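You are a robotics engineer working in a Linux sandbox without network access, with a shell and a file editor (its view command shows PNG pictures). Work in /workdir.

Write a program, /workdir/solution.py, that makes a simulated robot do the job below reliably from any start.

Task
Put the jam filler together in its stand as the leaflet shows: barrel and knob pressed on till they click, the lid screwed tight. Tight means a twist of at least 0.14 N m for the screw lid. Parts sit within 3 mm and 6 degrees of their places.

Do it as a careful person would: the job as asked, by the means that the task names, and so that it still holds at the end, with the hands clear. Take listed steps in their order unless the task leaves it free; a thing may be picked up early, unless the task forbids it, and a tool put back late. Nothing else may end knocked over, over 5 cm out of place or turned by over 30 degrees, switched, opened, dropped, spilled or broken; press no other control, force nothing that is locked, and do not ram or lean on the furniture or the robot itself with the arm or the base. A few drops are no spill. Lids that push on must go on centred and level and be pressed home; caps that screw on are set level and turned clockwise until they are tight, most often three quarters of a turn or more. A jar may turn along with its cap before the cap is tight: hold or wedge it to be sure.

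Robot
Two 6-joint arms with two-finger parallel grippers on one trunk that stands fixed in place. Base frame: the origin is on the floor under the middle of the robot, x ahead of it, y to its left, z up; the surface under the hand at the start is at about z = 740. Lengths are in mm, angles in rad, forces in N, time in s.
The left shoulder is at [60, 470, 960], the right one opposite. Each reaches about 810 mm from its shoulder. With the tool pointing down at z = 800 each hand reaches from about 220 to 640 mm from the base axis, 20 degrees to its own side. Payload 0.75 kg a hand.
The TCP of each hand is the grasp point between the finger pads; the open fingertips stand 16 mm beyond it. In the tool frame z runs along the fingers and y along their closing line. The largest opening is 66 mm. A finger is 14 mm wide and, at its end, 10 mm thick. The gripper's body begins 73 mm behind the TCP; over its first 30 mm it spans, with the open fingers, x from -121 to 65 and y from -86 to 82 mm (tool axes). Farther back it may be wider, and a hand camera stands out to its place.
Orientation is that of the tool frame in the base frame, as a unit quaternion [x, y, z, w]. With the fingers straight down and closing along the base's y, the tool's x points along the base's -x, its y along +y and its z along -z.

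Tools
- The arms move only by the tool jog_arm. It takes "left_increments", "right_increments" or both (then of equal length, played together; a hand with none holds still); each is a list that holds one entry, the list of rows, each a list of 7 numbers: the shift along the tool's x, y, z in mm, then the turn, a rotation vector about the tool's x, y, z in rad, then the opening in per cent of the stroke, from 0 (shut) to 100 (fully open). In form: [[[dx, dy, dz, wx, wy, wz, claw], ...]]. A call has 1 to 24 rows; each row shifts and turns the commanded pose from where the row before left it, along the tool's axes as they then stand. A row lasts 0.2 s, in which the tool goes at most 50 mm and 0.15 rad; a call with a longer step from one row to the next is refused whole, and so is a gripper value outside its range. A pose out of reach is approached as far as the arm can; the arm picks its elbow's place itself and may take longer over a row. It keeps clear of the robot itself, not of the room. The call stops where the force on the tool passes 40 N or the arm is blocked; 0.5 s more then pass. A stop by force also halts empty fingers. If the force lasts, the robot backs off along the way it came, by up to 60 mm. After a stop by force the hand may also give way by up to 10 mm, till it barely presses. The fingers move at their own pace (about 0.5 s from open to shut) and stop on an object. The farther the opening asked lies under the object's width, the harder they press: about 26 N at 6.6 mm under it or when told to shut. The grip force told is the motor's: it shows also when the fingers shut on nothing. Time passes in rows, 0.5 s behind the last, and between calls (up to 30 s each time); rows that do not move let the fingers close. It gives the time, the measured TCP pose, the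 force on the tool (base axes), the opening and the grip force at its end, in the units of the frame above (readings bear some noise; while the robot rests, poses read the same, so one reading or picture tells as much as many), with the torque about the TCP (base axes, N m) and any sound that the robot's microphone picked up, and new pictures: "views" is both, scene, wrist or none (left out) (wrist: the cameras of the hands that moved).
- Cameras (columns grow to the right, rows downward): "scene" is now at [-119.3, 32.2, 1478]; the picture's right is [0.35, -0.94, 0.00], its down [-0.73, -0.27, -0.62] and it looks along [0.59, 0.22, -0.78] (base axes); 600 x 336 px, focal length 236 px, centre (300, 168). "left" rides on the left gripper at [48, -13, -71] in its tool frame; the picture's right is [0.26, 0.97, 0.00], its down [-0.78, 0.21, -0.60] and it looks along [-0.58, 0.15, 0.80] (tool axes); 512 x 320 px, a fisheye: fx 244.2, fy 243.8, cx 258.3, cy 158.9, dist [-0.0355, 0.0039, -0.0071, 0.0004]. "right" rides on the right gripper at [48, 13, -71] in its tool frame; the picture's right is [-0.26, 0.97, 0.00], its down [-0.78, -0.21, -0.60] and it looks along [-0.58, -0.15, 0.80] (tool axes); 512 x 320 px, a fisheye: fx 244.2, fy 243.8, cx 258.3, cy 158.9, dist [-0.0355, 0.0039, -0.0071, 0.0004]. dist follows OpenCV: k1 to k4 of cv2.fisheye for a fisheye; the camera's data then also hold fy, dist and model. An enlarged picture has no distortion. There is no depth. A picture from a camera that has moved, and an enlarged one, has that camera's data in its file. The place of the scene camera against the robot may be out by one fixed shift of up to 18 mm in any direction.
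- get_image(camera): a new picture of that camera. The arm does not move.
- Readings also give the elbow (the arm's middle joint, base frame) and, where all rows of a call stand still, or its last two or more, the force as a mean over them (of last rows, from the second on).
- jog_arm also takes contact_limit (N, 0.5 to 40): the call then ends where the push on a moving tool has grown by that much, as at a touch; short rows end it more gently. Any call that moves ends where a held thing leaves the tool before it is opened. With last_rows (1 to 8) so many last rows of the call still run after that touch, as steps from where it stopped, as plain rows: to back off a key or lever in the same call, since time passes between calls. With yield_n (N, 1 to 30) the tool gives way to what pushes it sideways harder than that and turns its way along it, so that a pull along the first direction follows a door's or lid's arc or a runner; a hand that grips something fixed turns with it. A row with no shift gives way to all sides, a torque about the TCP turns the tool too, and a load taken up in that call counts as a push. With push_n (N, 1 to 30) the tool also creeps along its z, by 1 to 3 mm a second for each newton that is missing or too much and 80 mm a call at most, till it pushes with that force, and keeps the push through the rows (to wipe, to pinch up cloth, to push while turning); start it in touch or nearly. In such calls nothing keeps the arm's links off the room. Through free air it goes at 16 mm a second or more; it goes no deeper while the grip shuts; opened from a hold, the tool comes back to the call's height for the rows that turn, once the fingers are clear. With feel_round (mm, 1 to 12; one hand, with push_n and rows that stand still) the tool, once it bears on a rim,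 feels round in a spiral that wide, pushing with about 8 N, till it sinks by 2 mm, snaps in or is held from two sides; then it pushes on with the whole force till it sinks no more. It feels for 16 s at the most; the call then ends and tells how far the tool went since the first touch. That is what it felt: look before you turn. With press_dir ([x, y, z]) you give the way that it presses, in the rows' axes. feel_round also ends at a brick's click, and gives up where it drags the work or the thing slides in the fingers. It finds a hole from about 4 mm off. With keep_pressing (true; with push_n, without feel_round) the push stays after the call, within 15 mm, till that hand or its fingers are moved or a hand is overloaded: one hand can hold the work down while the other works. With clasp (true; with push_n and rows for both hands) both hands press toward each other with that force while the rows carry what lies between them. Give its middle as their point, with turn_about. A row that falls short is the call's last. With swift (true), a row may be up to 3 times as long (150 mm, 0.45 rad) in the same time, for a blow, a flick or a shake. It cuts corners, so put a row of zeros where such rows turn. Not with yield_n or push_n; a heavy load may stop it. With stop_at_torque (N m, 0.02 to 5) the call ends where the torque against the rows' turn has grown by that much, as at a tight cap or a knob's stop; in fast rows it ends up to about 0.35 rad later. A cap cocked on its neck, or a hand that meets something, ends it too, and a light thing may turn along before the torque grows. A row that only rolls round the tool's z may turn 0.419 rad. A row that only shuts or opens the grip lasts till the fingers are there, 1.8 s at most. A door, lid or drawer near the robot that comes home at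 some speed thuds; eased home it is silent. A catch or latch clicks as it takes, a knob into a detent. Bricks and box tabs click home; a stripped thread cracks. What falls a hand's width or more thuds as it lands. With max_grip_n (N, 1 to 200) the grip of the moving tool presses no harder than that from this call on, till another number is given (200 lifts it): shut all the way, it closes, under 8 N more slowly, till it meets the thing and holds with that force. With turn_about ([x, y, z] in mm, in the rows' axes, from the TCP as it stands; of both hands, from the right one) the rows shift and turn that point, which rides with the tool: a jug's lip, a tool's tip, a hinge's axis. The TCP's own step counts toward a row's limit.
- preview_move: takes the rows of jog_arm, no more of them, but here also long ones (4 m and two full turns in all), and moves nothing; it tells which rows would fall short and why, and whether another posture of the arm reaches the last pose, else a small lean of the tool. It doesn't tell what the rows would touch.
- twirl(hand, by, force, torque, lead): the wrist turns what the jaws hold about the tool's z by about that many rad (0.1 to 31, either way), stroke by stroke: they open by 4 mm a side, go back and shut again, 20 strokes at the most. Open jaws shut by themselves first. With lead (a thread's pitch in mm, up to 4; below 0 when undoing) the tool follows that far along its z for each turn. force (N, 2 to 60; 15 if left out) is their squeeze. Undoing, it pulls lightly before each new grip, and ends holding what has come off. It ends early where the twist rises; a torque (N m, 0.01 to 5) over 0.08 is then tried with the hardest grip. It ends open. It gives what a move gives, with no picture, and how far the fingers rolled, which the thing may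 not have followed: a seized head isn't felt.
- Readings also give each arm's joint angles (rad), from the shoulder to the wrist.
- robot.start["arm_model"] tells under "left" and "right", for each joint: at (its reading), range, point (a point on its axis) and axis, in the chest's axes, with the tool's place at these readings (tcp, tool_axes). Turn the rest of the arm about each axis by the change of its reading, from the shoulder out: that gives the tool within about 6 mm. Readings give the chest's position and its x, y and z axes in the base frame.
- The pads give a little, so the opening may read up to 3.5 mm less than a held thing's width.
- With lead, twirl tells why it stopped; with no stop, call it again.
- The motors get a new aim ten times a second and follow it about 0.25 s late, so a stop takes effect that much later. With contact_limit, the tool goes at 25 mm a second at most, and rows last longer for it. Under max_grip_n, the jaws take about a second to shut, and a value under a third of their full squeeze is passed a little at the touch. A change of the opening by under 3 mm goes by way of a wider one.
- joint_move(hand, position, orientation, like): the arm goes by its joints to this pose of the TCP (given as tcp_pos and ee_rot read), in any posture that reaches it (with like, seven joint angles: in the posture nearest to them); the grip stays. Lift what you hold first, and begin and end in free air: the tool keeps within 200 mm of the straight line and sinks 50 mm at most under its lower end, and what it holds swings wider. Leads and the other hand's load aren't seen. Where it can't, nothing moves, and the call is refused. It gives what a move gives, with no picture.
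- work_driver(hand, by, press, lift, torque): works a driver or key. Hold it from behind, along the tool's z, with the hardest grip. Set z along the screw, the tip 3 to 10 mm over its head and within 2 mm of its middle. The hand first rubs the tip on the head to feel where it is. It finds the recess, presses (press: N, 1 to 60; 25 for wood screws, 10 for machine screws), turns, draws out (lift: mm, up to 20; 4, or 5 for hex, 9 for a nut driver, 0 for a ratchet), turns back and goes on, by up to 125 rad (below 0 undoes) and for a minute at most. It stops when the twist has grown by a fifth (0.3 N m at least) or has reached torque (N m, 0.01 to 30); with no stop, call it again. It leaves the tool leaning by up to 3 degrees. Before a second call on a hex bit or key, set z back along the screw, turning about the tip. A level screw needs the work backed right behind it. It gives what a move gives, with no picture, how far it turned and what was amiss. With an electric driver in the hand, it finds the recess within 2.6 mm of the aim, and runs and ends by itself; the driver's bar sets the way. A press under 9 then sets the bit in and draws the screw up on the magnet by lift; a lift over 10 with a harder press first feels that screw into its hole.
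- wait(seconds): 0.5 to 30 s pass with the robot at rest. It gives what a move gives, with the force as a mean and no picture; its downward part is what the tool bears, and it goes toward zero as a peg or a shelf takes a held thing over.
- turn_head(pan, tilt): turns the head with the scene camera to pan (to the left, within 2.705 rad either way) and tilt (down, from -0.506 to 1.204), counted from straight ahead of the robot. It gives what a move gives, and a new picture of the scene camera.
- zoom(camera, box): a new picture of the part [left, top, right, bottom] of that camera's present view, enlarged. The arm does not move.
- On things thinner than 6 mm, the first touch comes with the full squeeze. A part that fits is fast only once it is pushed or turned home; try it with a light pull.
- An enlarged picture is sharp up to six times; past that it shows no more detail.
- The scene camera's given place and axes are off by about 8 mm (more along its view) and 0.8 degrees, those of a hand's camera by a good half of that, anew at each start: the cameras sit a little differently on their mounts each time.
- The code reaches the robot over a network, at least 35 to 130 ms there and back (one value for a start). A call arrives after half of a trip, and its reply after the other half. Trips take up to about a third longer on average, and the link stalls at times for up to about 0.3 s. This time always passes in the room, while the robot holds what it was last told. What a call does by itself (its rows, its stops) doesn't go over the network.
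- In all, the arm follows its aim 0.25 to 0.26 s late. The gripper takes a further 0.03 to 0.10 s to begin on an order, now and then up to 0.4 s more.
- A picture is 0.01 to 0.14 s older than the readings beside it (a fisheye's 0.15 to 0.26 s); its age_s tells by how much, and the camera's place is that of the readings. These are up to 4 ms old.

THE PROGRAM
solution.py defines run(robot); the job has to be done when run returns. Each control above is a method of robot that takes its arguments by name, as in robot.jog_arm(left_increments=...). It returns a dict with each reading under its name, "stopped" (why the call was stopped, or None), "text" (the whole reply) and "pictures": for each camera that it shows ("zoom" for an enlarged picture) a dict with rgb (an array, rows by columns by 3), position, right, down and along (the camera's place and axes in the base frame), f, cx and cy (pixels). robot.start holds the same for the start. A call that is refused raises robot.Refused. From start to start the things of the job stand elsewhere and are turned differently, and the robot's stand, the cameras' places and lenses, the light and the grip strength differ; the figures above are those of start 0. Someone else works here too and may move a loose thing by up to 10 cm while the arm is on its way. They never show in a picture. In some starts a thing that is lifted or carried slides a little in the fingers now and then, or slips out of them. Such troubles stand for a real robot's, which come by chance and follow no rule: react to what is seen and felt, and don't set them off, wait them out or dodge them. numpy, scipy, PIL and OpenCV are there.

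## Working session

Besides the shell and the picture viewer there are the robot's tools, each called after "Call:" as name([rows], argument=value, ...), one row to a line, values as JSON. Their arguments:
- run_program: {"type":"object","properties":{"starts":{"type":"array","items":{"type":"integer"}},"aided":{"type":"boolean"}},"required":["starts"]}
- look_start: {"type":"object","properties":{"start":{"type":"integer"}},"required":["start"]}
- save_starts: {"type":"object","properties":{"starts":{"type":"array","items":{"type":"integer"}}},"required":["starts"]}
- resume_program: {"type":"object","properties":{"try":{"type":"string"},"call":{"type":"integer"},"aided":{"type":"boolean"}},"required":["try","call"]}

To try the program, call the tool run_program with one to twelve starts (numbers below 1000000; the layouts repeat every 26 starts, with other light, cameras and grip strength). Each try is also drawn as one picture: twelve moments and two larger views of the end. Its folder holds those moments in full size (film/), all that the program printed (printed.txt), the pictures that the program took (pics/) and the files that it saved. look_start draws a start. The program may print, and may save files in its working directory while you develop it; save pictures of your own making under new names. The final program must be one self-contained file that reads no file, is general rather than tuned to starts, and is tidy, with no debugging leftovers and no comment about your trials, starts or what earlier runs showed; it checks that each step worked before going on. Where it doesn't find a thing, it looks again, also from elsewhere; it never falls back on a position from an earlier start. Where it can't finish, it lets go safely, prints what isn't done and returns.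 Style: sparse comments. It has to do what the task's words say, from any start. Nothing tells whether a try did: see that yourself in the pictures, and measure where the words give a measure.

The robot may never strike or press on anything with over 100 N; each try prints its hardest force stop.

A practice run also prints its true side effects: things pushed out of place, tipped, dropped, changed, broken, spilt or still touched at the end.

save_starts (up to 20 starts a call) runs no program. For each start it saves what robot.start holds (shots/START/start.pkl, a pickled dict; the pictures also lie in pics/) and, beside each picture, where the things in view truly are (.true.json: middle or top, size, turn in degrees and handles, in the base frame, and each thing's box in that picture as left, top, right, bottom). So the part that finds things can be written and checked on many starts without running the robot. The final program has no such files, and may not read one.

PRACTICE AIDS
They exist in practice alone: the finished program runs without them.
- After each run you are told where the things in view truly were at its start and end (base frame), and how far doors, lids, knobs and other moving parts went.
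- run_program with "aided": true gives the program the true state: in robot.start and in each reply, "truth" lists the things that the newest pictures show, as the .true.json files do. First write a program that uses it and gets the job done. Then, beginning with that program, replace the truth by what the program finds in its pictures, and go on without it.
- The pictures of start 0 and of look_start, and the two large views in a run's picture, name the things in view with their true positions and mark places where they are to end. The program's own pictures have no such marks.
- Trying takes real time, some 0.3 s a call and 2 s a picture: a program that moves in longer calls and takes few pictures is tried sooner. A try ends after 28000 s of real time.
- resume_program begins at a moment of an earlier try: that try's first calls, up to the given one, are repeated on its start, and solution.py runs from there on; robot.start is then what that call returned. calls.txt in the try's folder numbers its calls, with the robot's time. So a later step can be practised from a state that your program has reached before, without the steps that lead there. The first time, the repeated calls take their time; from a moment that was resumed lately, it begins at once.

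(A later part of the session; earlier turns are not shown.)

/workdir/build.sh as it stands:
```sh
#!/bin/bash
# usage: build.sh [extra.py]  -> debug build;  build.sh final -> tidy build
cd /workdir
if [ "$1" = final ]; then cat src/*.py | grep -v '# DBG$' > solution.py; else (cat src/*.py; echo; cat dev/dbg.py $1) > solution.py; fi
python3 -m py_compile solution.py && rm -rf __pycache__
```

```bash
cd /workdir && cat src/50_arm.py src/60_planner.py
```

```text
# ---------------------------------------------------------------- one arm

WIDEST = 66.0
STIFFNESS = np.array([150e3, 230e3, 230e3, 100e3, 150e3, 50e3])


class Stopped(Trouble):
    """The robot ended a move by itself."""


class Arm:
    """Moves one arm by its readings, allowing for the slack of its joints and for their zero offsets."""

    def __init__(self, robot, side):
        self.robot, self.side = robot, side
        start = robot.start
        self.shoulder = np.add(start["chest position"], start["arm_model"][side]["point"][1])
        self.signs = np.array([-1, 1, 1, -1, 1, -1]) if side == "left" else np.ones(6)
        self.offsets, self.bias, self.way = np.zeros((3, 6))
        self.claw, self.heard = 100.0, ""
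        self.read(start)
        self.command = self.q.copy()

    def read(self, reply):
        q = np.array(reply[f"{self.side}_joint angles"])[[0, 1, 3, 4, 5, 6]] * self.signs
        rounding = reply[f"{self.side}_tcp_pos"] - self.tool(q)[:3, 3]
        self.q = q + np.linalg.pinv(jacobian(self.shoulder, q)[:3]) @ rounding
        self.force = np.array(reply[f"{self.side}_contact_force"])
        self.torque = np.array(reply[f"{self.side}_wrist_torque"])
        self.opening = reply[f"{self.side}_opening"]
        self.heard += str(reply.get("heard", ""))
        self.reply = reply  # DBG
        if reply.get("heard"): log("HEARD", reply["heard"])  # DBG

    def tool(self, q):
        return chain(self.shoulder, q)[-1]

    @property
    def hand(self):
        return self.tool(self.q + self.offsets)

    def joints(self, T):
        return inverse(self.shoulder, T) - self.offsets

    def is_near(self, thing):
        return norm((self.hand - thing.pose)[:2, 3]) < 130

    def lag(self, q, way):
        """Reading minus command, for joints that last turned that way."""
        out = norm((chain(self.shoulder, q)[4][:3, 3] - self.shoulder)[:2])
        rising = np.array([-2.3, 0.045 * out - 15, -2, -2.5, -1, -2])
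        falling = np.array([2.7, 0.1 * out - 2, 10, 1, 5, 3])
        return (rising * (1 + way) + falling * (1 - way)) / 2000

    def check(self, reply):
        self.read(reply)
        if reply["stopped"]:
            self.command, (self.bias, self.way) = self.q - self.lag(self.q, 0), np.zeros((2, 6))
            raise Stopped(f"the {self.side} arm was stopped ({reply['stopped']})")

    def go(self, q):
        """Goes by the joints, which also ties the command to a known pose again."""
        self.way, self.bias = np.sign(q - self.q), np.zeros(6)
        self.command = q - self.lag(q, self.way)
        T = self.tool(self.command)
        self.check(self.robot.joint_move(hand=self.side, position=T[:3, 3].tolist(),
                                         orientation=Rotation.from_matrix(T[:3, :3]).as_quat().tolist(),
                                         like=np.insert(self.command * self.signs, 2, 0).tolist()))

    def jog(self, commands):
        """Runs through these joint commands."""
        rows = []
        for command in commands:
            for parts in range(1, 60):
                poses = [self.tool(q) for q in np.linspace(self.command, command, parts + 1)]
                steps = [np.r_[T[:3, 3], rotvec(T)] for T in (inv(A) @ B for A, B in zip(poses, poses[1:]))]
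                if abs(command - self.command).max() < parts and all(norm(s[:3]) < 48 and norm(s[3:]) < 0.148 for s in steps):
                    break
            rows += [[*step.tolist(), self.claw] for step in steps]
            self.command = command
        for i in range(0, len(rows), 24):
            self.check(self.robot.jog_arm(**{f"{self.side}_increments": [rows[i:i + 24]]}))

    def grip(self, opening):
        self.claw = float(min(100, opening / WIDEST * 100))
        self.jog([self.command])

    def follow(self, path):
        """Passes through these joint readings."""
        at, commands = self.q, []
        for q in path:
            self.way = np.where(abs(q - at) > 0.001, np.sign(q - at), 0.6 * self.way)
            commands.append(q - self.lag(q, self.way) - self.bias)
            at = q
        self.before, self.wanted = self.q, at
        self.jog(commands)

    def learn(self):
        """Takes note of how far the joints fell short of a move in free air."""
        moved = abs(self.q - self.before) > 0.001
        self.bias += np.where(moved, 0.7, 0.5) * (abs(self.way) == 1) * (self.q - self.wanted)
        self.bias = self.bias.clip(-0.03, 0.03)

    def line(self, goal, stride=20):
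        start = self.hand
        step = inv(start) @ goal
        count = int(max(norm(step[:3, 3]) / stride, norm(rotvec(step)) / 0.1)) + 1
        path = np.array([self.joints(blend(start, goal, (i + 1) / count)) for i in range(count)])
        if abs(np.diff(np.vstack([self.q, path]), axis=0)).max() > 0.6 or margin(path).min() < -0.12:
            raise Trouble(f"the {self.side} arm cannot follow a straight way")
        self.follow(path)
        self.learn()

    def settle(self, goal, point=(0, 0, 0), within=0.6, tries=8):
        """Brings this point of the hand to where the goal has it; the last bit by the wrist, which has least slack."""
        for _ in range(tries):
            hand = self.hand
            miss, turn = apply(goal, point) - apply(hand, point), rotvec(goal @ inv(hand))
            log("  settle", miss, np.degrees(turn), level=2)  # DBG
            if abs(miss[2]) > 1.2 + within or norm(miss[:2]) > 2.5 + within or norm(turn) > deg(1.3):
                path = [self.joints(goal)]
            elif norm(miss[:2]) > within:
                J = jacobian(self.shoulder, self.q + self.offsets)
                J[:3] += np.cross(J[3:].T, hand[:3, :3] @ point).T
                weights = np.array([1, 1, 0.3, 30, 30, 30])
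                A = np.vstack([J * weights[:, None], np.diag([400, 400, 400, 20, 20, 20])])
                move = np.linalg.lstsq(A, np.r_[np.r_[miss, turn] * weights, np.zeros(6)], rcond=None)[0]
                path = [self.q + move]
            else:
                break
            self.follow(path)
            self.learn()

    def lower(self, goal, beyond, way=-Z):
        """Goes along the way towards the goal in short steps till it touches. Gives how far short it ends."""
        def short():
            return (goal[:3, 3] - self.hand[:3, 3]) @ way

        aim = short()
        while aim > -beyond:
            before = short()
            aim -= 2 if aim < 12 else 3.5
            self.follow([self.joints(shifted(goal, -way * aim))])
            log(f"  lower {aim:.1f} {short():.1f}", (self.hand - goal)[:2, 3], self.force, self.reply.get("heard", ""), level=2)  # DBG
            if self.force[2] > (4.5 if before - short() < 0.8 else 7.5):
                break
            self.learn()
        log(f"  lowered to {short():.1f}", (self.hand - goal)[:2, 3], self.force)  # DBG
        return short()

    def press(self, goal, force):
        """Bears down with about that force, the hand staying over the goal."""
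        hand = self.hand
        q = self.joints(pose((*goal[:2, 3], hand[2, 3]), goal[:3, :3]))
        give = -jacobian(self.shoulder, q + self.offsets)[2] * force / STIFFNESS
        self.way = np.sign(q + give - self.q)
        self.jog([q + give - self.lag(q, self.way) - self.bias])
        log(f"  press {force} {(self.hand - goal)[2, 3]:.1f}", (self.hand - goal)[:2, 3], self.force, f"{self.q[5]:.2f} {self.torque[2]:.2f}", self.reply.get("heard", ""))  # DBG


class Hand(Arm):
    """An arm with its camera, and the part that it holds."""

    def __init__(self, robot, side):
        super().__init__(robot, side)
        self.fisheye = {k: v for k, v in robot.start["pictures"][side].items() if k != "rgb"}
        self.lens = inv(self.hand) @ camera_pose(self.fisheye)
        self.mount, self.gauged = pose(), 0.0
        self.part, self.held, self.grasp = None, None, None
        self.sightings = []

    def pixels(self, points, hand):
        """Where the points show in the fisheye picture with the hand at that pose."""
        x, y, z = np.moveaxis(apply(inv(hand @ self.mount @ self.lens), points), -1, 0)
        c, out = self.fisheye, np.hypot(x, y) + 1e-9
        a = np.arctan2(out, z).clip(0, 1.4)
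        a *= np.polyval([*c["dist"][::-1], 1], a * a) / out
        return np.stack([c["cx"] + c["f"] * a * x, c["cy"] + c["fy"] * a * y], -1)

    def look(self, points):
        """An enlarged picture that takes in these points as far as it can."""
        pixels = self.pixels(np.vstack(points), self.hand).clip(0, (512, 320))
        half = int(np.clip(np.ptp(pixels, axis=0).max() / 2 + 4, 50, 160))
        corner = np.clip((pixels.min(0) + pixels.max(0)) / 2 - half, 0, np.array([512, 320]) - 2 * half).astype(int)
        self.read(self.robot.wait(seconds=0.5))
        picture = self.robot.zoom(camera=self.side, box=[*corner.tolist(), *(corner + 2 * half).tolist()])["pictures"]["zoom"]
        return View(picture, self.hand @ self.mount @ inv(self.tool(self.q)) @ camera_pose(picture))

    def screens(self, hand=None, with_part=True):
        """What the hand brings into its own pictures."""
        hand = self.hand if hand is None else hand
        carried = [(self.part.shape, hand @ self.held)] if self.part and with_part else []
        return [(fingers(self.opening), hand)] + carried

    def gauge(self):
        """Finds the fingertips in the picture, and so how the camera sits on the hand."""
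        self.grip(30)
        shape = fingertips(self.opening)
        view = self.look([cloud(apply(self.hand, (3, 0, 3)), 30)])
        view = View(dict(view.picture, rgb=np.maximum(view.rgb, 0.55 * np.percentile(view.rgb, 75))), view.camera)
        T, quality = view.find(shape, self.hand, 9, depths=(-5, 0, 5), slack=(8, 0.002))
        log("gauge", self.side, f"{quality:.2f}", (inv(self.mount) @ inv(self.hand) @ T)[:3, 3]); shot(view, [(shape, T)], f"gauge {quality:.2f}")  # DBG
        if quality > max(self.gauged, 0.5):
            self.mount, self.gauged = inv(T) @ self.hand @ self.mount, quality
        self.grip(WIDEST)

    @property
    def width(self):
        return self.part.grips[self.grasp[0]][1]

    def feel_load(self):
        if self.part and not -6 < self.opening - self.width < 4:
            raise Trouble(f"the {self.part.name} is not properly between the fingers")

    def balls(self, hands, opening):
        """Gripper and forearm as balls, for one or many poses of the hand."""
        local = hand_balls(opening)
        points = np.einsum("...ij,bj->...bi", hands[..., :3, :3], local[:, :3]) + hands[..., None, :3, 3]
        yaw, lean, bend = np.moveaxis(inverse(self.shoulder, hands)[..., :3], -1, 0)
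        slope = lean + bend
        forearm = np.stack([np.cos(yaw) * np.sin(slope), np.sin(yaw) * np.sin(slope), np.cos(slope)], -1)
        points = np.concatenate([points, points[..., -1:, :] - forearm[..., None, :] * np.arange(50, 301, 50)[:, None]], -2)
        radii = np.broadcast_to(np.r_[local[:, 3], [42] * 6][:, None], points.shape[:-1] + (1,))
        return np.concatenate([points, radii], -1)


# ---------------------------------------------------------------- planning

PINCH = np.array([2.0, 0.0, 10.0])
STANDOFF = 55.0
LEANS = deg(np.arange(-180, 180, 10))
GRASPS = np.array([[pose(R=tool_axes(spin, lean)) @ pose(-PINCH) for spin in deg(np.arange(0, 360, 10))]
                   for lean in LEANS])


def spread(width):
    """How far the fingers open to take something this wide."""
    return min(WIDEST, width + 24)


def moved(hands, shifts):
    hands = hands.copy()
    hands[..., :3, 3] += shifts
    return hands


class Planner:
    """Chooses grasps, places to put a part down on the way, and routes."""

    def __init__(self, counter, arms):
        self.counter, self.arms = counter, arms

    def room(self, arm, hands, opening, part=None):
        """The least gap round hand and forearm, leaving out that part. The fingers may come near the ground."""
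        balls = arm.balls(hands, opening)
        floor = balls[..., 2] - balls[..., 3] - self.counter.ground(balls[..., :3], 6)
        floor[..., :10] = 8 + 5 * floor[..., :10]
        return np.minimum(floor.min(-1), self.counter.clearance(balls, [part]))

    def options(self, arm, part, T, fitting=False):
        """For each grip and lean: the cost of the best way round the part to hold it at T, and that hand pose."""
        T = levelled(T)
        hands = np.array([T @ pose(Z * height) @ GRASPS for height, _ in part.grips])
        allowed = (hands[..., 2, 2] < -0.3) & (abs(hands[..., 2, 1]) < 0.3)
        if fitting:
            allowed[1:] = False
            allowed[:, (LEANS < part.leans[0]) | (LEANS > part.leans[1])] = False
        costs = np.full(allowed.shape, np.inf)
        for i, (_, width) in enumerate(part.grips):
            if not len(at := hands[i][allowed[i]]):
                continue
            stations = np.array([at, moved(at, -STANDOFF * at[:, :3, 2]), moved(at, Z * (part.entry + 30 if fitting else 40))])
            q = inverse(arm.shoulder, stations) - arm.offsets
            free = margin(q).min(0)
            good = (free > 0.04) & (np.ptp(q, axis=0).max(-1) < 0.8)
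            if not good.any():
                continue
            at, q, stations = at[good], q[0, good], stations[:, good]
            room = self.room(arm, stations[:2], spread(width), part).min(0)
            body = arm.balls(at, spread(width))[:, 10:]
            room = np.minimum(room, 8 + (part.shape.gap(apply(inv(T), body[..., :3])) - body[..., 3]).min(-1))
            cost = (4 * (1 - room / 25).clip(0) ** 2 + 2 * (1 - free[good] / 0.4).clip(0) ** 2 + 0.3 * q[:, 3] ** 2
                    + 0.05 * q[:, 5] ** 2 + 20 * at[:, 2, 1] ** 2 + 2 * (1 + at[:, 2, 2]) + 2 * at[:, 2, 0].clip(0) + 0.3 * i)
            costs[(i, *np.array(np.nonzero(allowed[i]))[:, good])] = np.where(room > 3, cost, np.inf)
        if fitting:
            costs += 6 * (LEANS - part.leans.mean())[:, None] ** 2
        best = costs.argmin(2)[..., None]
        return np.take_along_axis(costs, best, 2)[..., 0], np.take_along_axis(hands, best[..., None, None], 2)[:, :, 0]

    def spots(self, part, R, count):
        """Free, even places within both arms' reach where the part could rest turned so."""
        counter = self.counter
        grid = np.array([(x, y, TABLE) for x in range(290, 600, 12) for y in range(-180, 240, 12)])
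        body = (part.rims[::4] - part.shape.centre) @ R.T
        body[:, 2] -= body[:, 2].min()
        points = grid[:, None] + body
        grid[:, 2] = counter.ground(points, 10).max(1)
        even = (counter.ground(points, -10).min(1) == grid[:, 2]) & (counter.inland(points).min(1) > 20)
        grid = grid[even]
        room = counter.clearance(np.insert(grid[:, None] + body, 3, 0, -1), [part])
        far = np.max([np.linalg.norm((grid - arm.shoulder)[:, :2], axis=1) for arm in self.arms], 0)
        score = np.where(room > 10, room.clip(0, 55) - 0.3 * far.clip(570) + 0.3 * counter.inland(grid).clip(0, 110), -np.inf)
        for _ in range(count):
            if np.isfinite(score).any():
                spot = grid[score.argmax()]
                score[np.linalg.norm(grid - spot, axis=1) < 45] = -np.inf
                T = pose(spot - R @ part.shape.centre, R)
                yield shifted(T, -Z * counter.hover(part, T)), 0.02 * max(0, 45 - room[(grid == spot).all(1)][0])

    def rests(self, part):
        """Poses in which the part could be put down, each with a cost."""
        upright = [] if part is self.counter.nozzle else list(self.spots(part, np.eye(3), 10))
        return upright + [(T, cost + (2 if part.shape.height > 30 else 8)) for a in deg(np.arange(0, 360, 20))
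                          for T, cost in self.spots(part, rot(bearing(a) * part.lying), 3)]

    def plan(self, part):
        """The first move of the cheapest way into the stand: arm, grasp, hand poses at both ends, and the rest if any."""
        def table(T, fitting=False):
            found = [self.options(arm, part, T, fitting) for arm in self.arms]
            return np.array([f[0] for f in found]), np.array([f[1] for f in found])

        ends = [(None, table(self.counter.seat(part), True), 0.0)]
        start = table(part.pose) if part.pose is not None else (np.full_like(ends[0][1][0], np.inf), ends[0][1][1])
        for i, arm in enumerate(self.arms):
            if arm.part is part:
                start[0][(i, *arm.grasp)] = 0
        if (start[0] + ends[0][1][0]).min() > 5:
            rests = [(T, table(T), cost + 3) for T, cost in self.rests(part)]
            costs = np.array([ends[0][1][0]] + [r[1][0] for r in rests]).reshape(len(rests) + 1, -1)
            links = np.array([(row + costs).min(1) for row in costs])
            onward = np.r_[0, np.full(len(rests), np.inf)]
            for _ in range(3):
                onward[1:] = (links[1:] + onward).min(1) + [r[2] for r in rests]
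            ends += [(T, found, cost) for (T, found, _), cost in zip(rests, onward[1:])]
        rest, (costs, hands), cost = min(ends, key=lambda end: (start[0] + end[1][0]).min() + end[2])
        total = start[0] + costs + cost
        if not np.isfinite(total.min()):
            raise Trouble(f"no hand can bring the {part.name} to the stand")
        best = np.unravel_index(total.argmin(), total.shape)
        log(f"plan {part.name}: {self.arms[best[0]].side} grip {best[1]} lean {np.degrees(LEANS[best[2]]):.0f} cost {start[0][best]:.1f}+{costs[best]:.1f}+{cost:.1f}", None if rest is None else (rest[:3, 3], rest[:3, 2]))  # DBG
        return self.arms[best[0]], best[1:], start[1][best], hands[best], rest

    def approach(self, part):
        """The arm and the hand pose that best get at the part in its seat."""
        found = [(arm, *self.options(arm, part, self.counter.seat(part), True)) for arm in self.arms]
        arm, costs, hands = min(found, key=lambda f: f[1].min() - 2 * f[0].is_near(self.counter.stand))
        if not np.isfinite(costs.min()):
            raise Trouble("no hand reaches the stand")
        return arm, hands[0, costs[0].argmin()]

    def stroke(self, top):
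        """An arm, the point of its hand to set on this spot, and hand poses for a long clockwise turn about it."""
        turns = np.arange(27, -28, -1) / 10
        for pitch in deg([0, 4, 8, 13, 20, 28]):
            point = np.array([min(5.5, 25 * pitch), 0, 16])
            for arm in sorted(self.arms, key=lambda arm: not arm.is_near(self.counter.stand)):
                heading = np.arctan2(*(top - arm.shoulder)[1::-1])
                hands = np.array([pose(top, tool_axes(heading + turn, pitch)) @ pose(-point) for turn in turns])
                good = (margin(arm.joints(moved(hands, Z * 9))) > 0.03) & (self.counter.clearance(arm.balls(hands, 36)[:, 10:]) > 10)
                span = np.minimum(np.cumprod(good[27::-1]).sum(), np.cumprod(good[27:]).sum()) - 1
                if span >= (12 if pitch < 0.3 else 6):
                    log(f"stroke {arm.side} pitch {np.degrees(pitch):.0f} span {span}")  # DBG
                    return arm, point, hands[27 - span:28 + span]
        raise Trouble("no hand can turn the lid")

    def gaps(self, arm, hands):
        """The least gap round the hand and its load at each of these poses."""
        room = self.room(arm, hands, arm.opening, arm.part)
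        if arm.part:
            points = np.array([apply(hand @ arm.held, arm.part.rims[::3]) for hand in hands])
            floor = (points[..., 2] - self.counter.ground(points)).min(1)
            room = np.min([room, floor, self.counter.clearance(np.insert(points, 3, 2, -1), [arm.part])], 0)
        return room

    def route(self, arm, goal):
        """Joint readings to pass on the way to the goal, lifted as far as is needed to keep clear."""
        def above(T, height):
            return np.clip(arm.joints(shifted(T, Z * height)), LOWEST + 0.01, HIGHEST - 0.01)

        best = (-np.inf, None)
        lifts = (0, 40, 90, 150, 220)
        for first, last in sorted(((a, b) for a in lifts for b in lifts), key=sum):
            route = [above(arm.hand, first)] * (first > 0) + [above(goal, last)] * (last > 0) + [arm.joints(goal)]
            path = np.vstack([np.linspace(a, b, int(abs(b - a).max() / 0.04) + 2) for a, b in zip([arm.q] + route, route)])
            hands = np.array([arm.tool(q + arm.offsets) for q in path])
            room = self.gaps(arm, hands)
            leeway = [room[i] - 3 + 0.25 * np.linalg.norm(hands[:, :3, 3] - hands[i, :3, 3], axis=1) for i in (0, -1)]
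            spare = (room - np.minimum(np.minimum(*leeway), 35)).min()
            if spare >= 0:
                return route
            best = max(best, (spare, route), key=lambda b: b[0])
        log("  tight route", best[0])  # DBG
        if best[0] < -25:
            raise Trouble(f"the {arm.side} arm finds no clear way")
        return best[1]
```

```bash
cd /workdir && cat src/70_workplace.py; cat dev/dbg.py dev/main.py dev/lib.py dev/show.py dev/t6.py dev/t7.py
```

```text
# ---------------------------------------------------------------- moving about and looking

class Workplace:
    """Both arms, the head camera and what they know of the counter."""

    def __init__(self, robot):
        self.robot = robot
        self.arms = [Hand(robot, "right"), Hand(robot, "left")]
        self.counter = Counter()
        self.planner = Planner(self.counter, self.arms)
        self.berths = {arm: pose((290, 540 * side, 1080), tool_axes(0.3 * side, 0)) for arm, side in zip(self.arms, (-1, 1))}
        self.head = pose()
        self.scene, self.in_work = None, None

    def travel(self, arm, goal):
        for other in self.arms:
            if other is not arm and not self.is_parked(other) and goal is not self.berths[arm]:
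                self.park(other)
        for q in self.planner.route(arm, goal):
            arm.go(q)
            arm.feel_load()

    def is_parked(self, arm):
        return norm((arm.hand - self.berths[arm])[:3, 3]) < 60

    def park(self, arm):
        if self.is_parked(arm):
            return
        if self.counter.stand.pose is None:
            arm.go(arm.joints(self.berths[arm]))
        else:
            self.travel(arm, self.berths[arm])

    def head_view(self, points, columns=1, rows=1):
        """The head's picture of these points, pieced together from enlarged tiles."""
        if self.scene is None:
            self.scene = View(self.robot.turn_head(pan=0.05, tilt=0.88)["pictures"]["scene"])
        pixels = self.scene.project(apply(inv(self.head), points))
        grid, tile = np.array([columns, rows]), np.array([25, 14])
        tile *= int(np.clip(np.ceil((np.ptp(pixels, axis=0) / (grid * tile)).max()), 4, 24 // columns))
        corner = np.clip((pixels.min(0) + pixels.max(0) - grid * tile) / 2, 0, self.scene.size - grid * tile).astype(int)
        tiles = [[self.robot.zoom(camera="scene", box=np.r_[corner + tile * (i, j), corner + tile * (i + 1, j + 1)].tolist())
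                  ["pictures"]["zoom"] for i in range(columns)] for j in range(rows)]
        rgb = np.vstack([np.hstack([t["rgb"] for t in row]) for row in tiles])
        return View(dict(tiles[0][0], rgb=rgb), self.head @ camera_pose(tiles[0][0]))

    def survey(self):
        """Finds all loose things anew with the head camera."""
        counter = self.counter
        for arm in self.arms:
            self.park(arm)
        view = self.head_view([(x, y, z) for x, z in ((230, TABLE), (720, 850)) for y in (-380, 570)], 3, 2)
        overview = Overview(view, counter)
        if counter.edge is None:
            counter.edge = overview.front_edge()
            counter.leaflet.pose = overview.find_leaflet()[0]
        loose = [p for p in (counter.knob, counter.collar, counter.piston, counter.lid, counter.nozzle, counter.barrel)
                 if p not in counter.built and all(arm.part is not p for arm in self.arms)]
        for part in counter.parts:
            part.pose = None
        for thing in (counter.board, counter.stand):
            T, quality = overview.find(thing)
            log("survey", thing.name, f"{quality:.2f}", None if T is None else T[:3, 3])  # DBG
            if quality < 0.3:
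                raise Trouble(f"the {thing.name} is not to be seen")
            thing.pose = counter.grounded(thing, T, view.eye)
            thing.glimpse = apply(inv(self.head), [view.eye, apply(T, thing.shape.centre)])
        counter.set_stand(counter.stand.pose)
        for part in loose:
            T, quality = overview.find(part)
            if quality > 0.45:
                part.pose = counter.grounded(part, part.righted(view, T), view.eye)
            if part is self.in_work:
                T, match = view.find(part.shape, shifted(counter.seat(part), 3 * Z), 6, counter.bodies([part]), slack=(2, 0.03))
                log("  on the stand?", f"{match:.2f}")  # DBG
                if match > max(quality, 0.55):
                    part.pose = shifted(counter.seat(part), 2 * Z)
            log("survey", part.name, f"{quality:.2f}", None if part.pose is None else (apply(part.pose, part.shape.centre), round(np.degrees(part.tilt))))  # DBG
        shot(view, counter.bodies(), "survey")  # DBG

    def vantages(self, arm, thing, distance):
        """Hand poses, turned in different ways, whose camera sees the thing from that distance."""
        centre = apply(thing.pose, thing.shape.centre)
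        heading = np.arctan2(*(centre - arm.shoulder)[1::-1])
        camera = arm.lens[:3, 3] + distance * np.array([-0.34, 0, 0.94])
        for turn, pitch, roll in deg([(0, 12, 0), (30, 28, -45), (-30, 28, 45), (0, 38, 0), (0, 20, 70), (0, 20, -70), (0, 25, 0)]):
            R = tool_axes(heading + turn, pitch) @ rot(Z * roll)
            T = pose(centre - R @ camera, R)
            if margin(arm.joints(T)) > 0.05 and self.planner.room(arm, T, WIDEST) > 45:
                yield T

    def calibrate(self, arm, thing, distance):
        """Finds the arm's joint offsets by looking at a thing that lies level."""
        for _ in range(3):
            arm.sightings = []
            for T in list(self.vantages(arm, thing, distance))[:5]:
                self.travel(arm, T)
                if arm.gauged < 0.88:
                    arm.gauge()
                known = len(arm.sightings) > 0
                view = arm.look([cloud(apply(thing.pose, thing.shape.centre), 0.8 * thing.shape.reach + (10 if known else 35))])
                seen, quality = view.search(thing.shape, thing.pose, 30 if known else 60, deg(3 if known else 6),
                                            arm.screens() + self.counter.bodies([thing, self.counter.board, self.counter.leaflet]) * known)
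                log("calibrate", arm.side, f"{quality:.2f}", (seen - thing.pose)[:3, 3], np.degrees(rotvec(seen @ inv(thing.pose))))  # DBG
                shot(view, [(thing.shape, seen)], f"calibrate {quality:.2f}", arm.screens(), (thing.pose, arm.q, arm.offsets, arm.mount))  # DBG
                if quality > 0.5:
                    arm.sightings.append((thing, arm.q, inv(arm.hand @ arm.mount) @ seen))
                    self.adjust()
                    if len(arm.sightings) == 3:
                        return
                elif not known:
                    break
            self.survey()
        raise Trouble(f"the {arm.side} hand's camera cannot make out the {thing.name}")

    def adjust(self):
        """Fits the joint offsets and the head camera's pose to all sightings of stand and board."""
        counter = self.counter
        marks = [counter.stand, counter.board]
        eye = counter.stand.glimpse[0]

        def unpack(x):
            poses = {t: pose((*p[:2], TABLE), rot(Z * p[2])) for t, p in zip(marks, x[18:].reshape(2, 3))}
            return x[:12].reshape(2, 6), shifted(turned(pose(), rot(x[15:18]), eye), x[12:15]), poses

        def misfit(x):
            offsets, head, poses = unpack(x)
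            out = [(offsets / deg([1, 1, 1, 3, 3, 3])).ravel(), x[12:15] / 12, x[15:18] / deg(0.6), (x - start)[20::3] / deg(1.5)]
            for thing in marks:
                origin, point = apply(head, thing.glimpse)
                out.append(np.cross(apply(poses[thing], thing.shape.centre) - point, unit(point - origin)) / 3)
            for arm, offset in zip(self.arms, offsets):
                for thing, q, within in arm.sightings:
                    error = inv(poses[thing]) @ arm.tool(q + offset) @ arm.mount @ within
                    out += [(apply(error, thing.shape.centre) - thing.shape.centre) / 2, rotvec(error) / deg(0.4)]
            return np.concatenate(out)

        start = np.r_[np.zeros(18), np.ravel([(*t.pose[:2, 3], np.arctan2(t.pose[1, 0], t.pose[0, 0])) for t in marks])]
        result = least_squares(misfit, start, x_scale="jac", loss="soft_l1", f_scale=2)
        offsets, head, poses = unpack(result.x)
        for arm, offset in zip(self.arms, offsets):
            arm.offsets = offset
        change, self.head = head @ inv(self.head), head
        for thing in counter.placed():
            thing.pose = poses[thing] if thing in marks else counter.grounded(thing, change @ thing.pose, apply(head, eye))
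        log("adjust", np.degrees(offsets).ravel(), result.x[12:15], np.degrees(result.x[15:18]), f"cost {result.cost:.1f}")  # DBG
import pickle, os, time, sys, traceback, glob
from PIL import Image
np.set_printoptions(precision=1, suppress=True, linewidth=200)
LOG=open('log.txt','a'); SHOTS=[0]; CALLS=[0]; KEEP=True
def log(*a,level=1):
    print('#'*(level-1),*a,file=LOG,flush=True)
def shot(v,items,text,others=(),extra=None):
    SHOTS[0]+=1; n=SHOTS[0]
    im=v.rgb.astype(np.uint8).copy()
    for s,T in items:
        P,px,nn,l=v.outline(s,T,max(1.3,s.reach/35),others)
        if len(P)==0: continue
        o,w=v.nearest_edges(px,nn,l,1.4,1.0)
        for p,ww in zip(px,w): cv2.circle(im,tuple(np.round(p*16).astype(int)),16,(0,255,0) if ww>0.3 else (255,0,255),-1,cv2.LINE_AA,4)
    if im.shape[1]==512: im=np.ascontiguousarray(im)
    cv2.putText(im,f'{n} {text}',(3,22),0,0.8,(255,255,0),2,cv2.LINE_AA)
    Image.fromarray(im).save(f's{n:03d}.jpg',quality=88)
    if KEEP: pickle.dump((v.picture,v.camera,extra,text),open(f's{n:03d}.pkl','wb'))
    log(f'   [s{n}]',level=2)
class Counting:
    def __init__(s,robot): s._r=robot
    def __getattr__(s,k):
        f=getattr(s._r,k)
        if k in('start','Refused'): return f
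        def g(**a):
            CALLS[0]+=1
            return f(**a)
        return g
def dump(o):
    d={}
    for k,v in vars(o).items():
        if k in('robot','reply','shape','rims','planner','arms','counter','scene','parts','sightings','berths') or isinstance(v,Thing): continue
        d[k]=[t.name for t in v] if k=='built' else v
    if isinstance(o,Hand): d['part']=o.part.name if o.part else None
    return d
def checkpoint(job,name,**extra):
    c=job.counter
    state=dict(job=dump(job),arms=[dump(a) for a in job.arms],counter=dump(c),things={t.name:(t.pose,t.glimpse,getattr(t,'clicked',None)) for t in [c.leaflet,c.board,c.stand]+c.parts},extra=extra,calls=CALLS[0],start={k:v for k,v in job.robot.start.items()} if 'arm_model' in job.robot.start else START[0])
    pickle.dump(state,open(f'cp{CALLS[0]:03d}_{name}.pkl','wb')); log('checkpoint',name,CALLS[0])
START=[None]
def restore(robot,f):
    from types import SimpleNamespace
    st=pickle.load(open(glob.glob('/workdir/runs/'+f)[0],'rb')); START[0]=st['start']; CALLS[0]=st['calls']
    job=Job(SimpleNamespace(start=st['start'])); c=job.counter; job.robot=robot
    vars(job).update(st['job']); vars(c).update(st['counter']); c.built=[getattr(c,n) for n in c.built]
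    for n,(T,g,k) in st['things'].items(): t=getattr(c,n); t.pose,t.glimpse,t.clicked=T,g,k
    for a,d in zip(job.arms,st['arms']):
        vars(a).update(d); a.robot=robot; a.part=getattr(c,a.part) if a.part else None; a.read(robot.start)
    return job,st['extra']
def run(robot):
    job=Job(Counting(robot))
    try: job.work(); log('DONE')
    except Exception: log(traceback.format_exc()); print('FAILED',traceback.format_exc()[-150:])
import glob,pickle,json,sys,time
from PIL import Image
for _f in sorted(glob.glob('/workdir/src/*.py')): exec(compile(open(_f).read(),_f,'exec'))
np.set_printoptions(precision=2,suppress=True,linewidth=170)
def loadpic(f):
    p={k:(np.array(v) if isinstance(v,list) else v) for k,v in json.load(open(f.replace('.png','.json'))).items()}
    p['rgb']=np.array(Image.open(f).convert('RGB')); return p
def draw(v,items,k=1,text=None,others=(),flip=False):
    im=cv2.resize(v.rgb.astype(np.uint8),None,fx=k,fy=k,interpolation=cv2.INTER_CUBIC)
    for s,T in items:
        P,px,n,l=v.outline(s,T,max(1.3,s.reach/35),others)
        if len(P)==0: continue
        o,w=v.nearest_edges(px,n,l,1.2,1.0)
        for p,ww in zip(px,w): cv2.circle(im,tuple(np.round(((p+0.5)*k-0.5)*16).astype(int)),14,(0,255,0) if ww>0.3 else (255,0,255),-1,cv2.LINE_AA,4)
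    if flip: im=np.ascontiguousarray(im[::-1,::-1])
    if text: cv2.putText(im,text,(3,14),0,0.5,(255,255,0),1,cv2.LINE_AA)
    return im
def sheet(ims,nc,out='/tmp/a.png',size=None):
    if size: ims=[cv2.resize(i,(size,int(size*i.shape[0]/i.shape[1])),interpolation=cv2.INTER_AREA) for i in ims]
    h=max(i.shape[0] for i in ims); w=max(i.shape[1] for i in ims); nr=(len(ims)+nc-1)//nc
    W=np.zeros((h*nr,w*nc,3),np.uint8)
    for k,i in enumerate(ims): W[h*(k//nc):h*(k//nc)+i.shape[0],w*(k%nc):w*(k%nc)+i.shape[1]]=i
    Image.fromarray(W).save(out)
def mosaic(tiles):
    rgb=np.vstack([np.hstack([t['rgb'] for t in tiles[3*j:3*j+3]]) for j in range(len(tiles)//3)])
    return dict(tiles[0],rgb=rgb)
def head(s):
    f=glob.glob(f'/workdir/runs/01[23]_start{s}/head.pkl')[0]
    p,tiles,tr,_=pickle.load(open(f,'rb')); tr=[t for c in ('scene','left','right') for t in json.load(open(f'/workdir/shots/{s}/pics/000_{c}.true.json'))['things']]+tr+(_ or [])
    return mosaic(tiles),{t['name']:t for t in tr},p
HEADS=[s for s in range(26) if s not in (15,24)]
import sys,glob,numpy as np
from PIL import Image
# show.py run_start size cols n n n
d=glob.glob('/workdir/runs/'+sys.argv[1])[0]; size=int(sys.argv[2]); nc=int(sys.argv[3])
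ims=[Image.open(f'{d}/s{int(n):03d}.jpg') for n in sys.argv[4:]]
ims=[i.resize((size,int(size*i.height/i.width)),Image.LANCZOS) for i in ims]
h=max(i.height for i in ims); W=Image.new('RGB',(size*nc,h*((len(ims)+nc-1)//nc)))
for k,i in enumerate(ims): W.paste(i,(size*(k%nc),h*(k//nc)))
W.save('/tmp/a.png')
exec(open('/workdir/dev/lib.py').read())
sys.path.insert(0,'/workdir/dev'); from layouts import layout,NAMES
from types import SimpleNamespace as NS
def log(*a): print('   ',*a)
def truepose(th,t):
    yaw,tilt=np.radians([t['yaw'],t['tilt']]); c=np.array(t['centre'])
    if th.name=='stand': R=rot(Z*yaw); return pose(np.r_[(c-R@[0,12,0])[:2],740],R)
    if th.name=='board': return pose(np.r_[c[:2],740],rot(Z*(yaw+np.pi/2)))
    R=rot(Z*yaw)@rot(X*tilt); return pose(c-R@th.shape.centre,R)
def world(s):
    c=Counter(); L=layout(s)
    if s in HEADS:
        m,t,p=head(s); v=View(m); o=Overview(v,c); c.edge=o.front_edge(); c.leaflet.pose,q=o.find_leaflet()
    else: c.edge=(0,250); c.leaflet.pose=pose((660,40,740))
    for th in [c.board,c.stand]+c.parts: th.pose=truepose(th,L[NAMES[th.name]])
    if s in HEADS:
        c2=Counter(); c2.edge=c.edge; c2.leaflet.pose=c.leaflet.pose; o=Overview(v,c2); c2.board.pose=c.board.pose
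        for th,t2 in zip(c.parts,c2.parts):
            if th.tilt>0.1:
                T,q=o.find(t2); cen=apply(th.pose,th.shape.centre); th.pose=pose(cen-T[:3,:3]@th.shape.centre,T[:3,:3]); th.pose=shifted(th.pose,-Z*c.hover(th,th.pose))
    return c
if __name__=='__main__':
  st=pickle.load(open('shots/0/start.pkl','rb')); arms=[Hand(NS(start=st),s) for s in ('right','left')]
  for s in map(int,sys.argv[1:]):
    c=world(s); pl=Planner(c,arms); out=f'{s:2d} '; t0=time.time(); lines=[]
    def log(*a): lines.append(a[0])
    for part in c.parts:
        out+=part.name[:2]+':'
        for k in range(5):
            try: arm,grip,a,b,rest=pl.plan(part)
            except Trouble as e: out+='FAIL '; break
            w=lines[-1].split(); out+=f"{arm.side[0].upper()}{w[6]}({w[8].rsplit('+',1)[0]})"
            if rest is None: out+='  '; break
            out+='~' if rest[2,2]<0.9 else '>'
            part.pose=rest
        part.pose=c.seat(part)
    print(out,f'{time.time()-t0:.0f}s',flush=True)
exec(open('/workdir/dev/t6.py').read().split("if __name__")[0])
def log(*a,**k): print('  ',*a)
st=pickle.load(open('shots/0/start.pkl','rb')); arms=[Hand(NS(start=st),s) for s in ('right','left')]
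for s in (0,7,12,22,3):
    c=world(s); m,t,p=head(s); v=View(m); c2=Counter(); c2.edge=c.edge; c2.leaflet.pose=c.leaflet.pose; c2.board.pose=c.board.pose; c2.stand.pose=c.stand.pose
    T,q=Overview(v,c2).find(c2.barrel); print(s,q,T[:3,2],c2.barrel.righted(v,T)[:3,2])
for s in (1,15,22,25):
    c=world(s); pl=Planner(c,arms); c.built=c.parts[:3]; c.set_stand(c.stand.pose)
    for d in (0,40,80):
        c.set_stand(shifted(c.stand.pose,X*40*(d>0))); c.lid.pose=c.seat(c.lid)
        try: pl.stroke(c.lid.pose[:3,3]+Z*23)
        except Trouble as e: print(e)
```

```bash
cd /workdir && cat src/80_job.py
```

```text
# ---------------------------------------------------------------- taking and putting down

class Replan(Trouble):
    """A part was found again, but not as expected."""


class Handler(Workplace):
    def sight(self, arm, part, radius):
        """The part's pose as the hand's camera has it."""
        view = arm.look([cloud(apply(part.pose, part.shape.centre), 0.9 * part.shape.reach + 0.7 * radius)])
        others = arm.screens() + self.counter.bodies([part, self.counter.leaflet])
        T, quality = view.find(part.shape, part.pose, radius, others, depths=(-radius / 2, 0, radius / 2), slack=(radius, 0.15))
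        log(f"sight {part.name} {quality:.2f}", apply(T, part.shape.centre) - apply(part.pose, part.shape.centre), f"tilt {np.degrees(angle(T[:3, 2], Z)):.1f} hover {self.counter.hover(part, T):.1f}")  # DBG
        shot(view, [(part.shape, T)], f"sight {quality:.2f}", others, (part.pose, arm.hand, arm.opening))  # DBG
        if quality < 0.45:
            raise Trouble(f"the {part.name} is not where it was")
        T = part.righted(view, T)
        if angle(T[:3, 2], Z) < deg(4):
            T = turned(T, swing(T[:3, 2], Z), apply(T, part.shape.centre))
        return T

    def pick(self, arm, part, grasp, hand):
        within = inv(hand) @ part.pose
        arm.grip(spread(part.grips[grasp[0]][1]))
        self.travel(arm, backed(hand, STANDOFF))
        for radius, short in ((25, 8), (8, 0)):
            before, part.pose = part.pose, self.sight(arm, part, radius)
            if angle(before[:3, 2], part.pose[:3, 2]) > deg(12):
                arm.line(backed(arm.hand, STANDOFF * (short == 0)))
                raise Replan(f"the {part.name} lies otherwise than it seemed")
            hand = aimed(hand, within, part.pose)
            arm.line(backed(hand, short))
            arm.settle(backed(hand, short), PINCH, within=1.0 if short == 0 else 2.0, tries=4)
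        on_stand = part.pose[2, 3] > TABLE + 15 and norm((part.pose - self.counter.stand.pose)[:2, 3]) < 25
        arm.grip(0)
        arm.part, arm.grasp, arm.held, part.pose = part, grasp, within, None
        log(f"gripped {arm.opening} force {arm.reply[arm.side + '_gripper_force']}")  # DBG
        arm.line(shifted(arm.hand, Z * (self.counter.top - part.seat + 15 if on_stand else 35)))
        arm.feel_load()

    def see_load(self, arm, view, radius):
        """Finds how the part sits in the fingers."""
        hand, shape, screens = arm.hand, arm.part.shape, arm.screens(with_part=False)
        T, quality = view.find(shape, hand @ arm.held, radius, screens, slack=(radius / 2, 0.15))
        if quality < 0.6:
            guesses = [hand @ turned(arm.held, rot(Y * a), PINCH) for a in deg([0, -10, 10, -20, 20, -32, 32])]
            T, quality = max([(T, quality)] + [view.find(shape, at, 20, screens, (-8, 0, 8), slack=(8, 0.15)) for at in guesses],
                             key=lambda found: found[1])
        log(f"load {quality:.2f}", (inv(hand) @ T - arm.held)[:3, 3], np.degrees(rotvec(inv(hand) @ T @ inv(arm.held))))  # DBG
        shot(view, [(shape, T)], f"load {quality:.2f}", screens, (hand @ arm.held, hand, arm.opening))  # DBG
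        if quality < 0.4:
            raise Trouble(f"the {arm.part.name} cannot be made out in the fingers")
        arm.held = inv(hand) @ T

    def load_points(self, arm, radius):
        rims = apply(arm.hand @ arm.held, arm.part.rims)
        return rims + radius * unit(rims - rims.mean(0))

    def release(self, arm):
        arm.press(arm.hand, 0)
        width, arm.part.pose, arm.part = arm.width, arm.hand @ arm.held, None
        arm.grip(spread(width))
        arm.line(backed(arm.hand, STANDOFF))

    def put_down(self, arm, rest, hand):
        part = arm.part
        self.travel(arm, shifted(hand, Z * 35))
        self.see_load(arm, arm.look([self.load_points(arm, 8)]), 12)
        hand = aimed(hand, arm.held, rest)
        arm.line(shifted(hand, Z * 11))
        arm.lower(hand, 10)
        self.release(arm)
        part.pose = shifted(part.pose, -Z * self.counter.hover(part, part.pose))


# ---------------------------------------------------------------- the job

class Job(Handler):
    def see_assembly(self, arm, view, T, radius, more=()):
        """The pose of the stand's axis, as given by the parts in it if there are enough of them."""
        counter = self.counter
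        shape, others = counter.assembly(), arm.screens() + list(more)
        seen, quality = view.find(shape, T, radius, others, depths=(-radius / 3, 0, radius / 3), slack=(radius, 0.02))
        log(f"assembly {quality:.2f}", apply(seen, shape.centre) - apply(T, shape.centre), f"tilt {np.degrees(angle(seen[:3, 2], Z)):.1f}")  # DBG
        if len(counter.built) > 1:
            shape, others, T = counter.assembly(False), others + [(STAND, seen)], seen
            seen, match = view.find(shape, seen, 4, others, depths=(-2, 0, 2), slack=(2, 0.02))
            log(f"  parts {match:.2f}", apply(seen, shape.centre) - apply(T, shape.centre), f"tilt {np.degrees(angle(seen[:3, 2], Z)):.1f}")  # DBG
            quality = max(quality, match)
        shot(view, [(shape, seen)], f"assembly {quality:.2f}", others, (T, arm.hand, arm.opening))  # DBG
        if quality < 0.42:
            raise Trouble("the stand is not where it was")
        return seen

    def outlook(self, arm, over):
        """A hand pose near this one from which the camera sees the assembly well past the load."""
        shape, T = self.counter.assembly(), self.counter.stand.pose
        ahead = unit(over[:3, 2] * (1, 1, 0))
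        scores = []
        for back, side, up in itertools.product((0, 35, 70), (0, -40, 40), (0, 30)):
            hand = shifted(over, -back * ahead + side * np.cross(Z, ahead) + up * Z)
            if margin(arm.joints(hand)) > 0.03 and self.planner.gaps(arm, hand[None])[0] > 10:
                eye = apply(hand @ arm.mount, arm.lens[:3, 3])
                points = apply(T, shape.edges(apply(inv(T), eye), 6)[0])
                points = points[(abs(arm.pixels(points, hand) - (256, 160)) < (245, 150)).all(1)]
                for other, at in arm.screens(hand) + [(shape, T)]:
                    points = points[~other.hides(apply(inv(at), points), apply(inv(at), eye))]
                scores.append((len(points) * np.exp(-norm((back, side, up)) / 150), hand))
        return max(scores, key=lambda s: s[0], default=(0, over))[1]

    def line_up(self, arm, hand, T):
        """Brings the load just over where it goes in. Gives the hand's pose for the seat, and the stand's."""
        part, top = arm.part, self.counter.top
        mouth = Z * (top - part.seat - part.entry)
        for _ in range(4):
            hand = aimed(hand, arm.held, T @ pose(Z * part.seat))
            arm.settle(shifted(hand, T[:3, 2] * (part.entry + 6)), apply(arm.held, mouth))
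            view = arm.look([self.load_points(arm, 2), cloud(apply(T, Z * (top - 25)), 45)])
            self.see_load(arm, view, 5)
            T = self.see_assembly(arm, view, T, 5)
            miss = apply(inv(T) @ arm.hand @ arm.held, mouth)
            log("miss", miss - Z * (top + 6))  # DBG
            if norm(miss[:2]) < 1.2:
                break
        return aimed(hand, arm.held, T @ pose(Z * part.seat)), T

    def fit_in(self, arm, hand):
        """Sets the load on the assembly, pressing it home if it clicks."""
        counter, part = self.counter, arm.part
        clear = Z * (counter.top - part.seat + 15)
        self.travel(arm, self.outlook(arm, shifted(hand, clear + 7 * Z)))
        self.see_load(arm, arm.look([self.load_points(arm, 8)]), 12)
        view = arm.look([cloud(apply(counter.stand.pose, Z * (counter.top - 35)), 85)])
        T = self.see_assembly(arm, view, counter.stand.pose, 25)
        counter.set_stand(T)
        hand = aimed(hand, arm.held, T @ pose(Z * part.seat))
        arm.line(shifted(hand, clear))
        try:
            for offset in ((0, 0, 0), (0, 0, 0), (1.5, 0, 0), (-1.5, 0, 0), (0, 1.5, 0), (0, -1.5, 0)):
                hand, T = self.line_up(arm, hand, T)
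                hand = shifted(hand, offset)
                arm.heard = ""
                if arm.lower(hand, 6, -T[:3, 2]) < part.proud:
                    break
                arm.line(shifted(arm.hand, Z * 6))
            else:
                raise Trouble(f"the {part.name} does not go in")
        except Trouble:
            arm.line(shifted(hand, clear))
            raise
        checkpoint(self, part.name + "_lowered", hand=hand, arm=arm.side)  # DBG
        if part.clicks:
            self.press_home(arm, part, hand)
        self.release(arm)
        counter.set_stand(T)

    def press_home(self, arm, part, hand):
        """Presses harder and harder till the part clicks, or the fingers slide past it."""
        for force in (5, 9, 12, 15, 18, 21, 24):
            if "snap" in arm.heard or "click" in arm.heard or arm.hand[2, 3] < hand[2, 3] - 4:
                break
            arm.press(hand, force)
        part.clicked = "snap" in arm.heard or "click" in arm.heard

    def inspect(self, arm, part):
        """Looks at the part on the assembly. Gives how high it stands over its seat."""
        counter = self.counter
        view = arm.look([cloud(apply(counter.stand.pose, Z * (counter.top - 20)), 60), cloud(apply(part.pose, part.shape.centre), part.shape.reach + 8)])
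        T = self.see_assembly(arm, view, counter.stand.pose, 12, [(part.shape, part.pose)])
        counter.set_stand(T)
        others = arm.screens() + [(counter.assembly(), T)]
        seat = T @ pose(Z * part.seat)
        seen, quality = max((view.find(part.shape, shifted(seat, Z * rise), 6, others, slack=(3, 0.08)) for rise in (0, 6)),
                            key=lambda found: found[1])
        off = apply(inv(seat) @ seen, part.shape.centre) - part.shape.centre
        log(f"inspect {part.name} {quality:.2f}", off, f"tilt {np.degrees(angle(seen[:3, 2], T[:3, 2])):.1f}"); shot(view, [(part.shape, seen)], f"inspect {quality:.2f}", others, (seat, arm.hand, arm.opening))  # DBG
        part.pose = seen
        if quality < 0.4 or not counter.is_mounted(part):
            raise Trouble(f"the {part.name} does not sit on the stand")
        return off[2]

    def push(self, arm, part, hand):
        """Presses the part home with the fingertips on its top."""
        hand = shifted(hand, part.pose[:3, 3] + Z * part.shape.height - apply(hand, (3, 0, 16)))
        arm.line(shifted(hand, Z * 12))
        arm.grip(part.pusher)
        arm.settle(shifted(hand, Z * 8), PINCH)
        arm.heard = ""
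        arm.lower(hand, 14)
        self.press_home(arm, part, shifted(hand, -Z * 20))
        arm.line(shifted(hand, Z * 12))
        arm.grip(spread(part.grips[0][1]))
        arm.line(backed(arm.hand, 30))

    def screw(self, lid):
        """Turns the lid by its boss, the fingertips bearing on it so that the nozzle holds fast in the ring."""
        arm, point, hands = self.planner.stroke(lid.pose[:3, 3] + Z * 17)
        arm.grip(40)
        at, twists, hard = len(hands) // 2, [], 0
        self.travel(arm, shifted(hands[at], Z * 8))
        for turned_by in range(0, 400, len(hands)):
            for last in (at, 0):
                arm.follow(arm.joints(moved(hands[last:at + 1][::-1], Z * 8)))
                arm.learn()
                if last == 0 or turned_by == 0:
                    lid.pose = self.sight(arm, lid, 12 if last else 6)
                    hands = moved(hands, lid.pose[:3, 3] + Z * 17 - apply(hands[0], point))
                    arm.settle(shifted(hands[last], Z * 6), point)
            arm.lower(hands[0], 8)
            arm.grip(0)
            if not 16 < arm.opening < 26:
                raise Trouble("the fingers missed the lid's boss")
            at = 0
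            arm.press(hands[0], 10)
            while at < len(hands) - 1 and not lid.clicked:
                idle = np.median(twists[:12]) if len(twists) > 3 else 0.03
                snug = turned_by + at > 150 or (twists and twists[-1] > idle + 0.09)
                hard = hard + 1 if snug else 0
                at = min(at + (1 if snug else 6), len(hands) - 1)
                arm.press(hands[at], 20 if snug else 10)
                twists.append(arm.torque[2])
                twist = np.mean(twists[-3:]) - idle
                lid.clicked = hard >= 3 and twist > (0.24 if hard < 10 else 0.17)
            arm.press(hands[at], 0)
            arm.grip(40)
            arm.line(shifted(arm.hand, Z * 8))
            if lid.clicked:
                log(f"tight after {turned_by + at} twist {twist:.2f} idle {idle:.2f}")  # DBG
                arm.follow(arm.joints(moved(hands[np.linspace(at, len(hands) // 2, 12).astype(int)], Z * 8)))
                return
        raise Trouble("the lid does not get tight")

    def finish(self, part):
        """Checks the part on the assembly, and presses or screws it home if need be."""
        counter = self.counter
        for _ in range(3):
            arm, hand = self.planner.approach(part)
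            if angle(arm.hand[:3, 2], hand[:3, 2]) > deg(15) or norm((arm.hand - backed(hand, STANDOFF))[:3, 3]) > 25:
                arm.grip(spread(part.grips[0][1]))
                self.travel(arm, backed(hand, STANDOFF))
            rise = self.inspect(arm, part)
            if part is counter.lid and not part.clicked:
                self.screw(part)
            elif rise < (2.8 if part.clicked or not part.clicks else 1.2):
                counter.built.append(part)
                counter.set_stand(counter.stand.pose)
                return
            else:
                self.push(arm, part, hand)
        raise Trouble(f"the {part.name} does not go home")

    def advance(self, part):
        """One move with the part: onto the assembly, or to a place where it can be grasped otherwise."""
        if self.counter.is_mounted(part):
            return self.finish(part)
        if part.pose is None and not any(arm.part for arm in self.arms):
            raise Trouble(f"the {part.name} is not to be seen")
        arm, grasp, start, end, rest = self.planner.plan(part)
        if not arm.part:
            self.pick(arm, part, grasp, start)
        if rest is None:
            self.fit_in(arm, end)
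        else:
            self.put_down(arm, rest, end)
        checkpoint(self, part.name)  # DBG

    def recover(self):
        """Lets go of nothing that is held, gets clear and looks at the counter again."""
        for arm in self.arms:
            if arm.part and not -6 < arm.opening - arm.width < 4:
                arm.part = None
            if not arm.part and not self.is_parked(arm):
                arm.grip(max(arm.opening + 16, 30))
                arm.go(np.clip(arm.joints(backed(arm.hand, 45)), LOWEST, HIGHEST))
        self.survey()

    def install(self, part):
        self.in_work, troubled, setbacks = part, False, 0
        for _ in range(24):
            try:
                if troubled:
                    self.recover()
                troubled = False
                self.advance(part)
            except Replan as trouble:
                log("REPLAN", trouble)  # DBG
            except (Trouble, self.robot.Refused) as trouble:
                log("TROUBLE", trouble); checkpoint(self, "trouble")  # DBG
                troubled, setbacks = True, setbacks + 1
                if setbacks > 4:
                    raise
            if part in self.counter.built:
                return
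        raise Trouble(f"the {part.name} takes too many moves")

    def prepare(self):
        self.survey()
        right, left = self.arms
        self.calibrate(right, self.counter.stand, 260)
        self.calibrate(left, self.counter.board, 330)
        checkpoint(self, "calibrated")  # DBG

    def work(self):
        self.prepare()
        for part in self.counter.parts:
            self.install(part)
        for arm in self.arms:
            self.park(arm)
```

```bash
cd /workdir && sed -i 's/c2.board.pose=c.board.pose$/c2.board.pose=c.board.pose; c2.stand.pose=c.stand.pose/; s/^def log(\*a): print/def log(*a,**k): print/; s/def log(\*a): lines/def log(*a,**k): lines/' dev/t6.py && OMP_NUM_THREADS=1 python3 dev/t7.py 2>&1 | tail -40; ./build.sh dev/main.py
```

```text
     band 122.234375 167.5625
0 0.6740372659347305 [-0.98  0.19 -0.  ] [-0.98  0.19 -0.  ]
     band 105.953125 152.43555
7 0.6009590808836963 [ 1.    0.06 -0.04] [ 1.    0.06 -0.04]
     band 148.28125 211.81934
12 0.6384024217605864 [ 0.99 -0.1  -0.03] [ 0.99 -0.1  -0.03]
     band 114.62109 171.34375
22 0.7406455921966985 [ 0.73  0.69 -0.02] [ 0.73  0.69 -0.02]
     band 116.45117 156.0
3 0.7508247205123374 [ 0.01 -0.    1.  ] [ 0.01 -0.    1.  ]
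   stroke right pitch 0 span 27
   stroke right pitch 20 span 11
   stroke right pitch 20 span 6
   stroke left pitch 0 span 27
   stroke left pitch 8 span 12
   stroke left pitch 20 span 10
   stroke right pitch 0 span 27
   stroke right pitch 20 span 10
   stroke right pitch 28 span 7
   stroke right pitch 8 span 12
   stroke right pitch 20 span 9
   stroke right pitch 28 span 7
```

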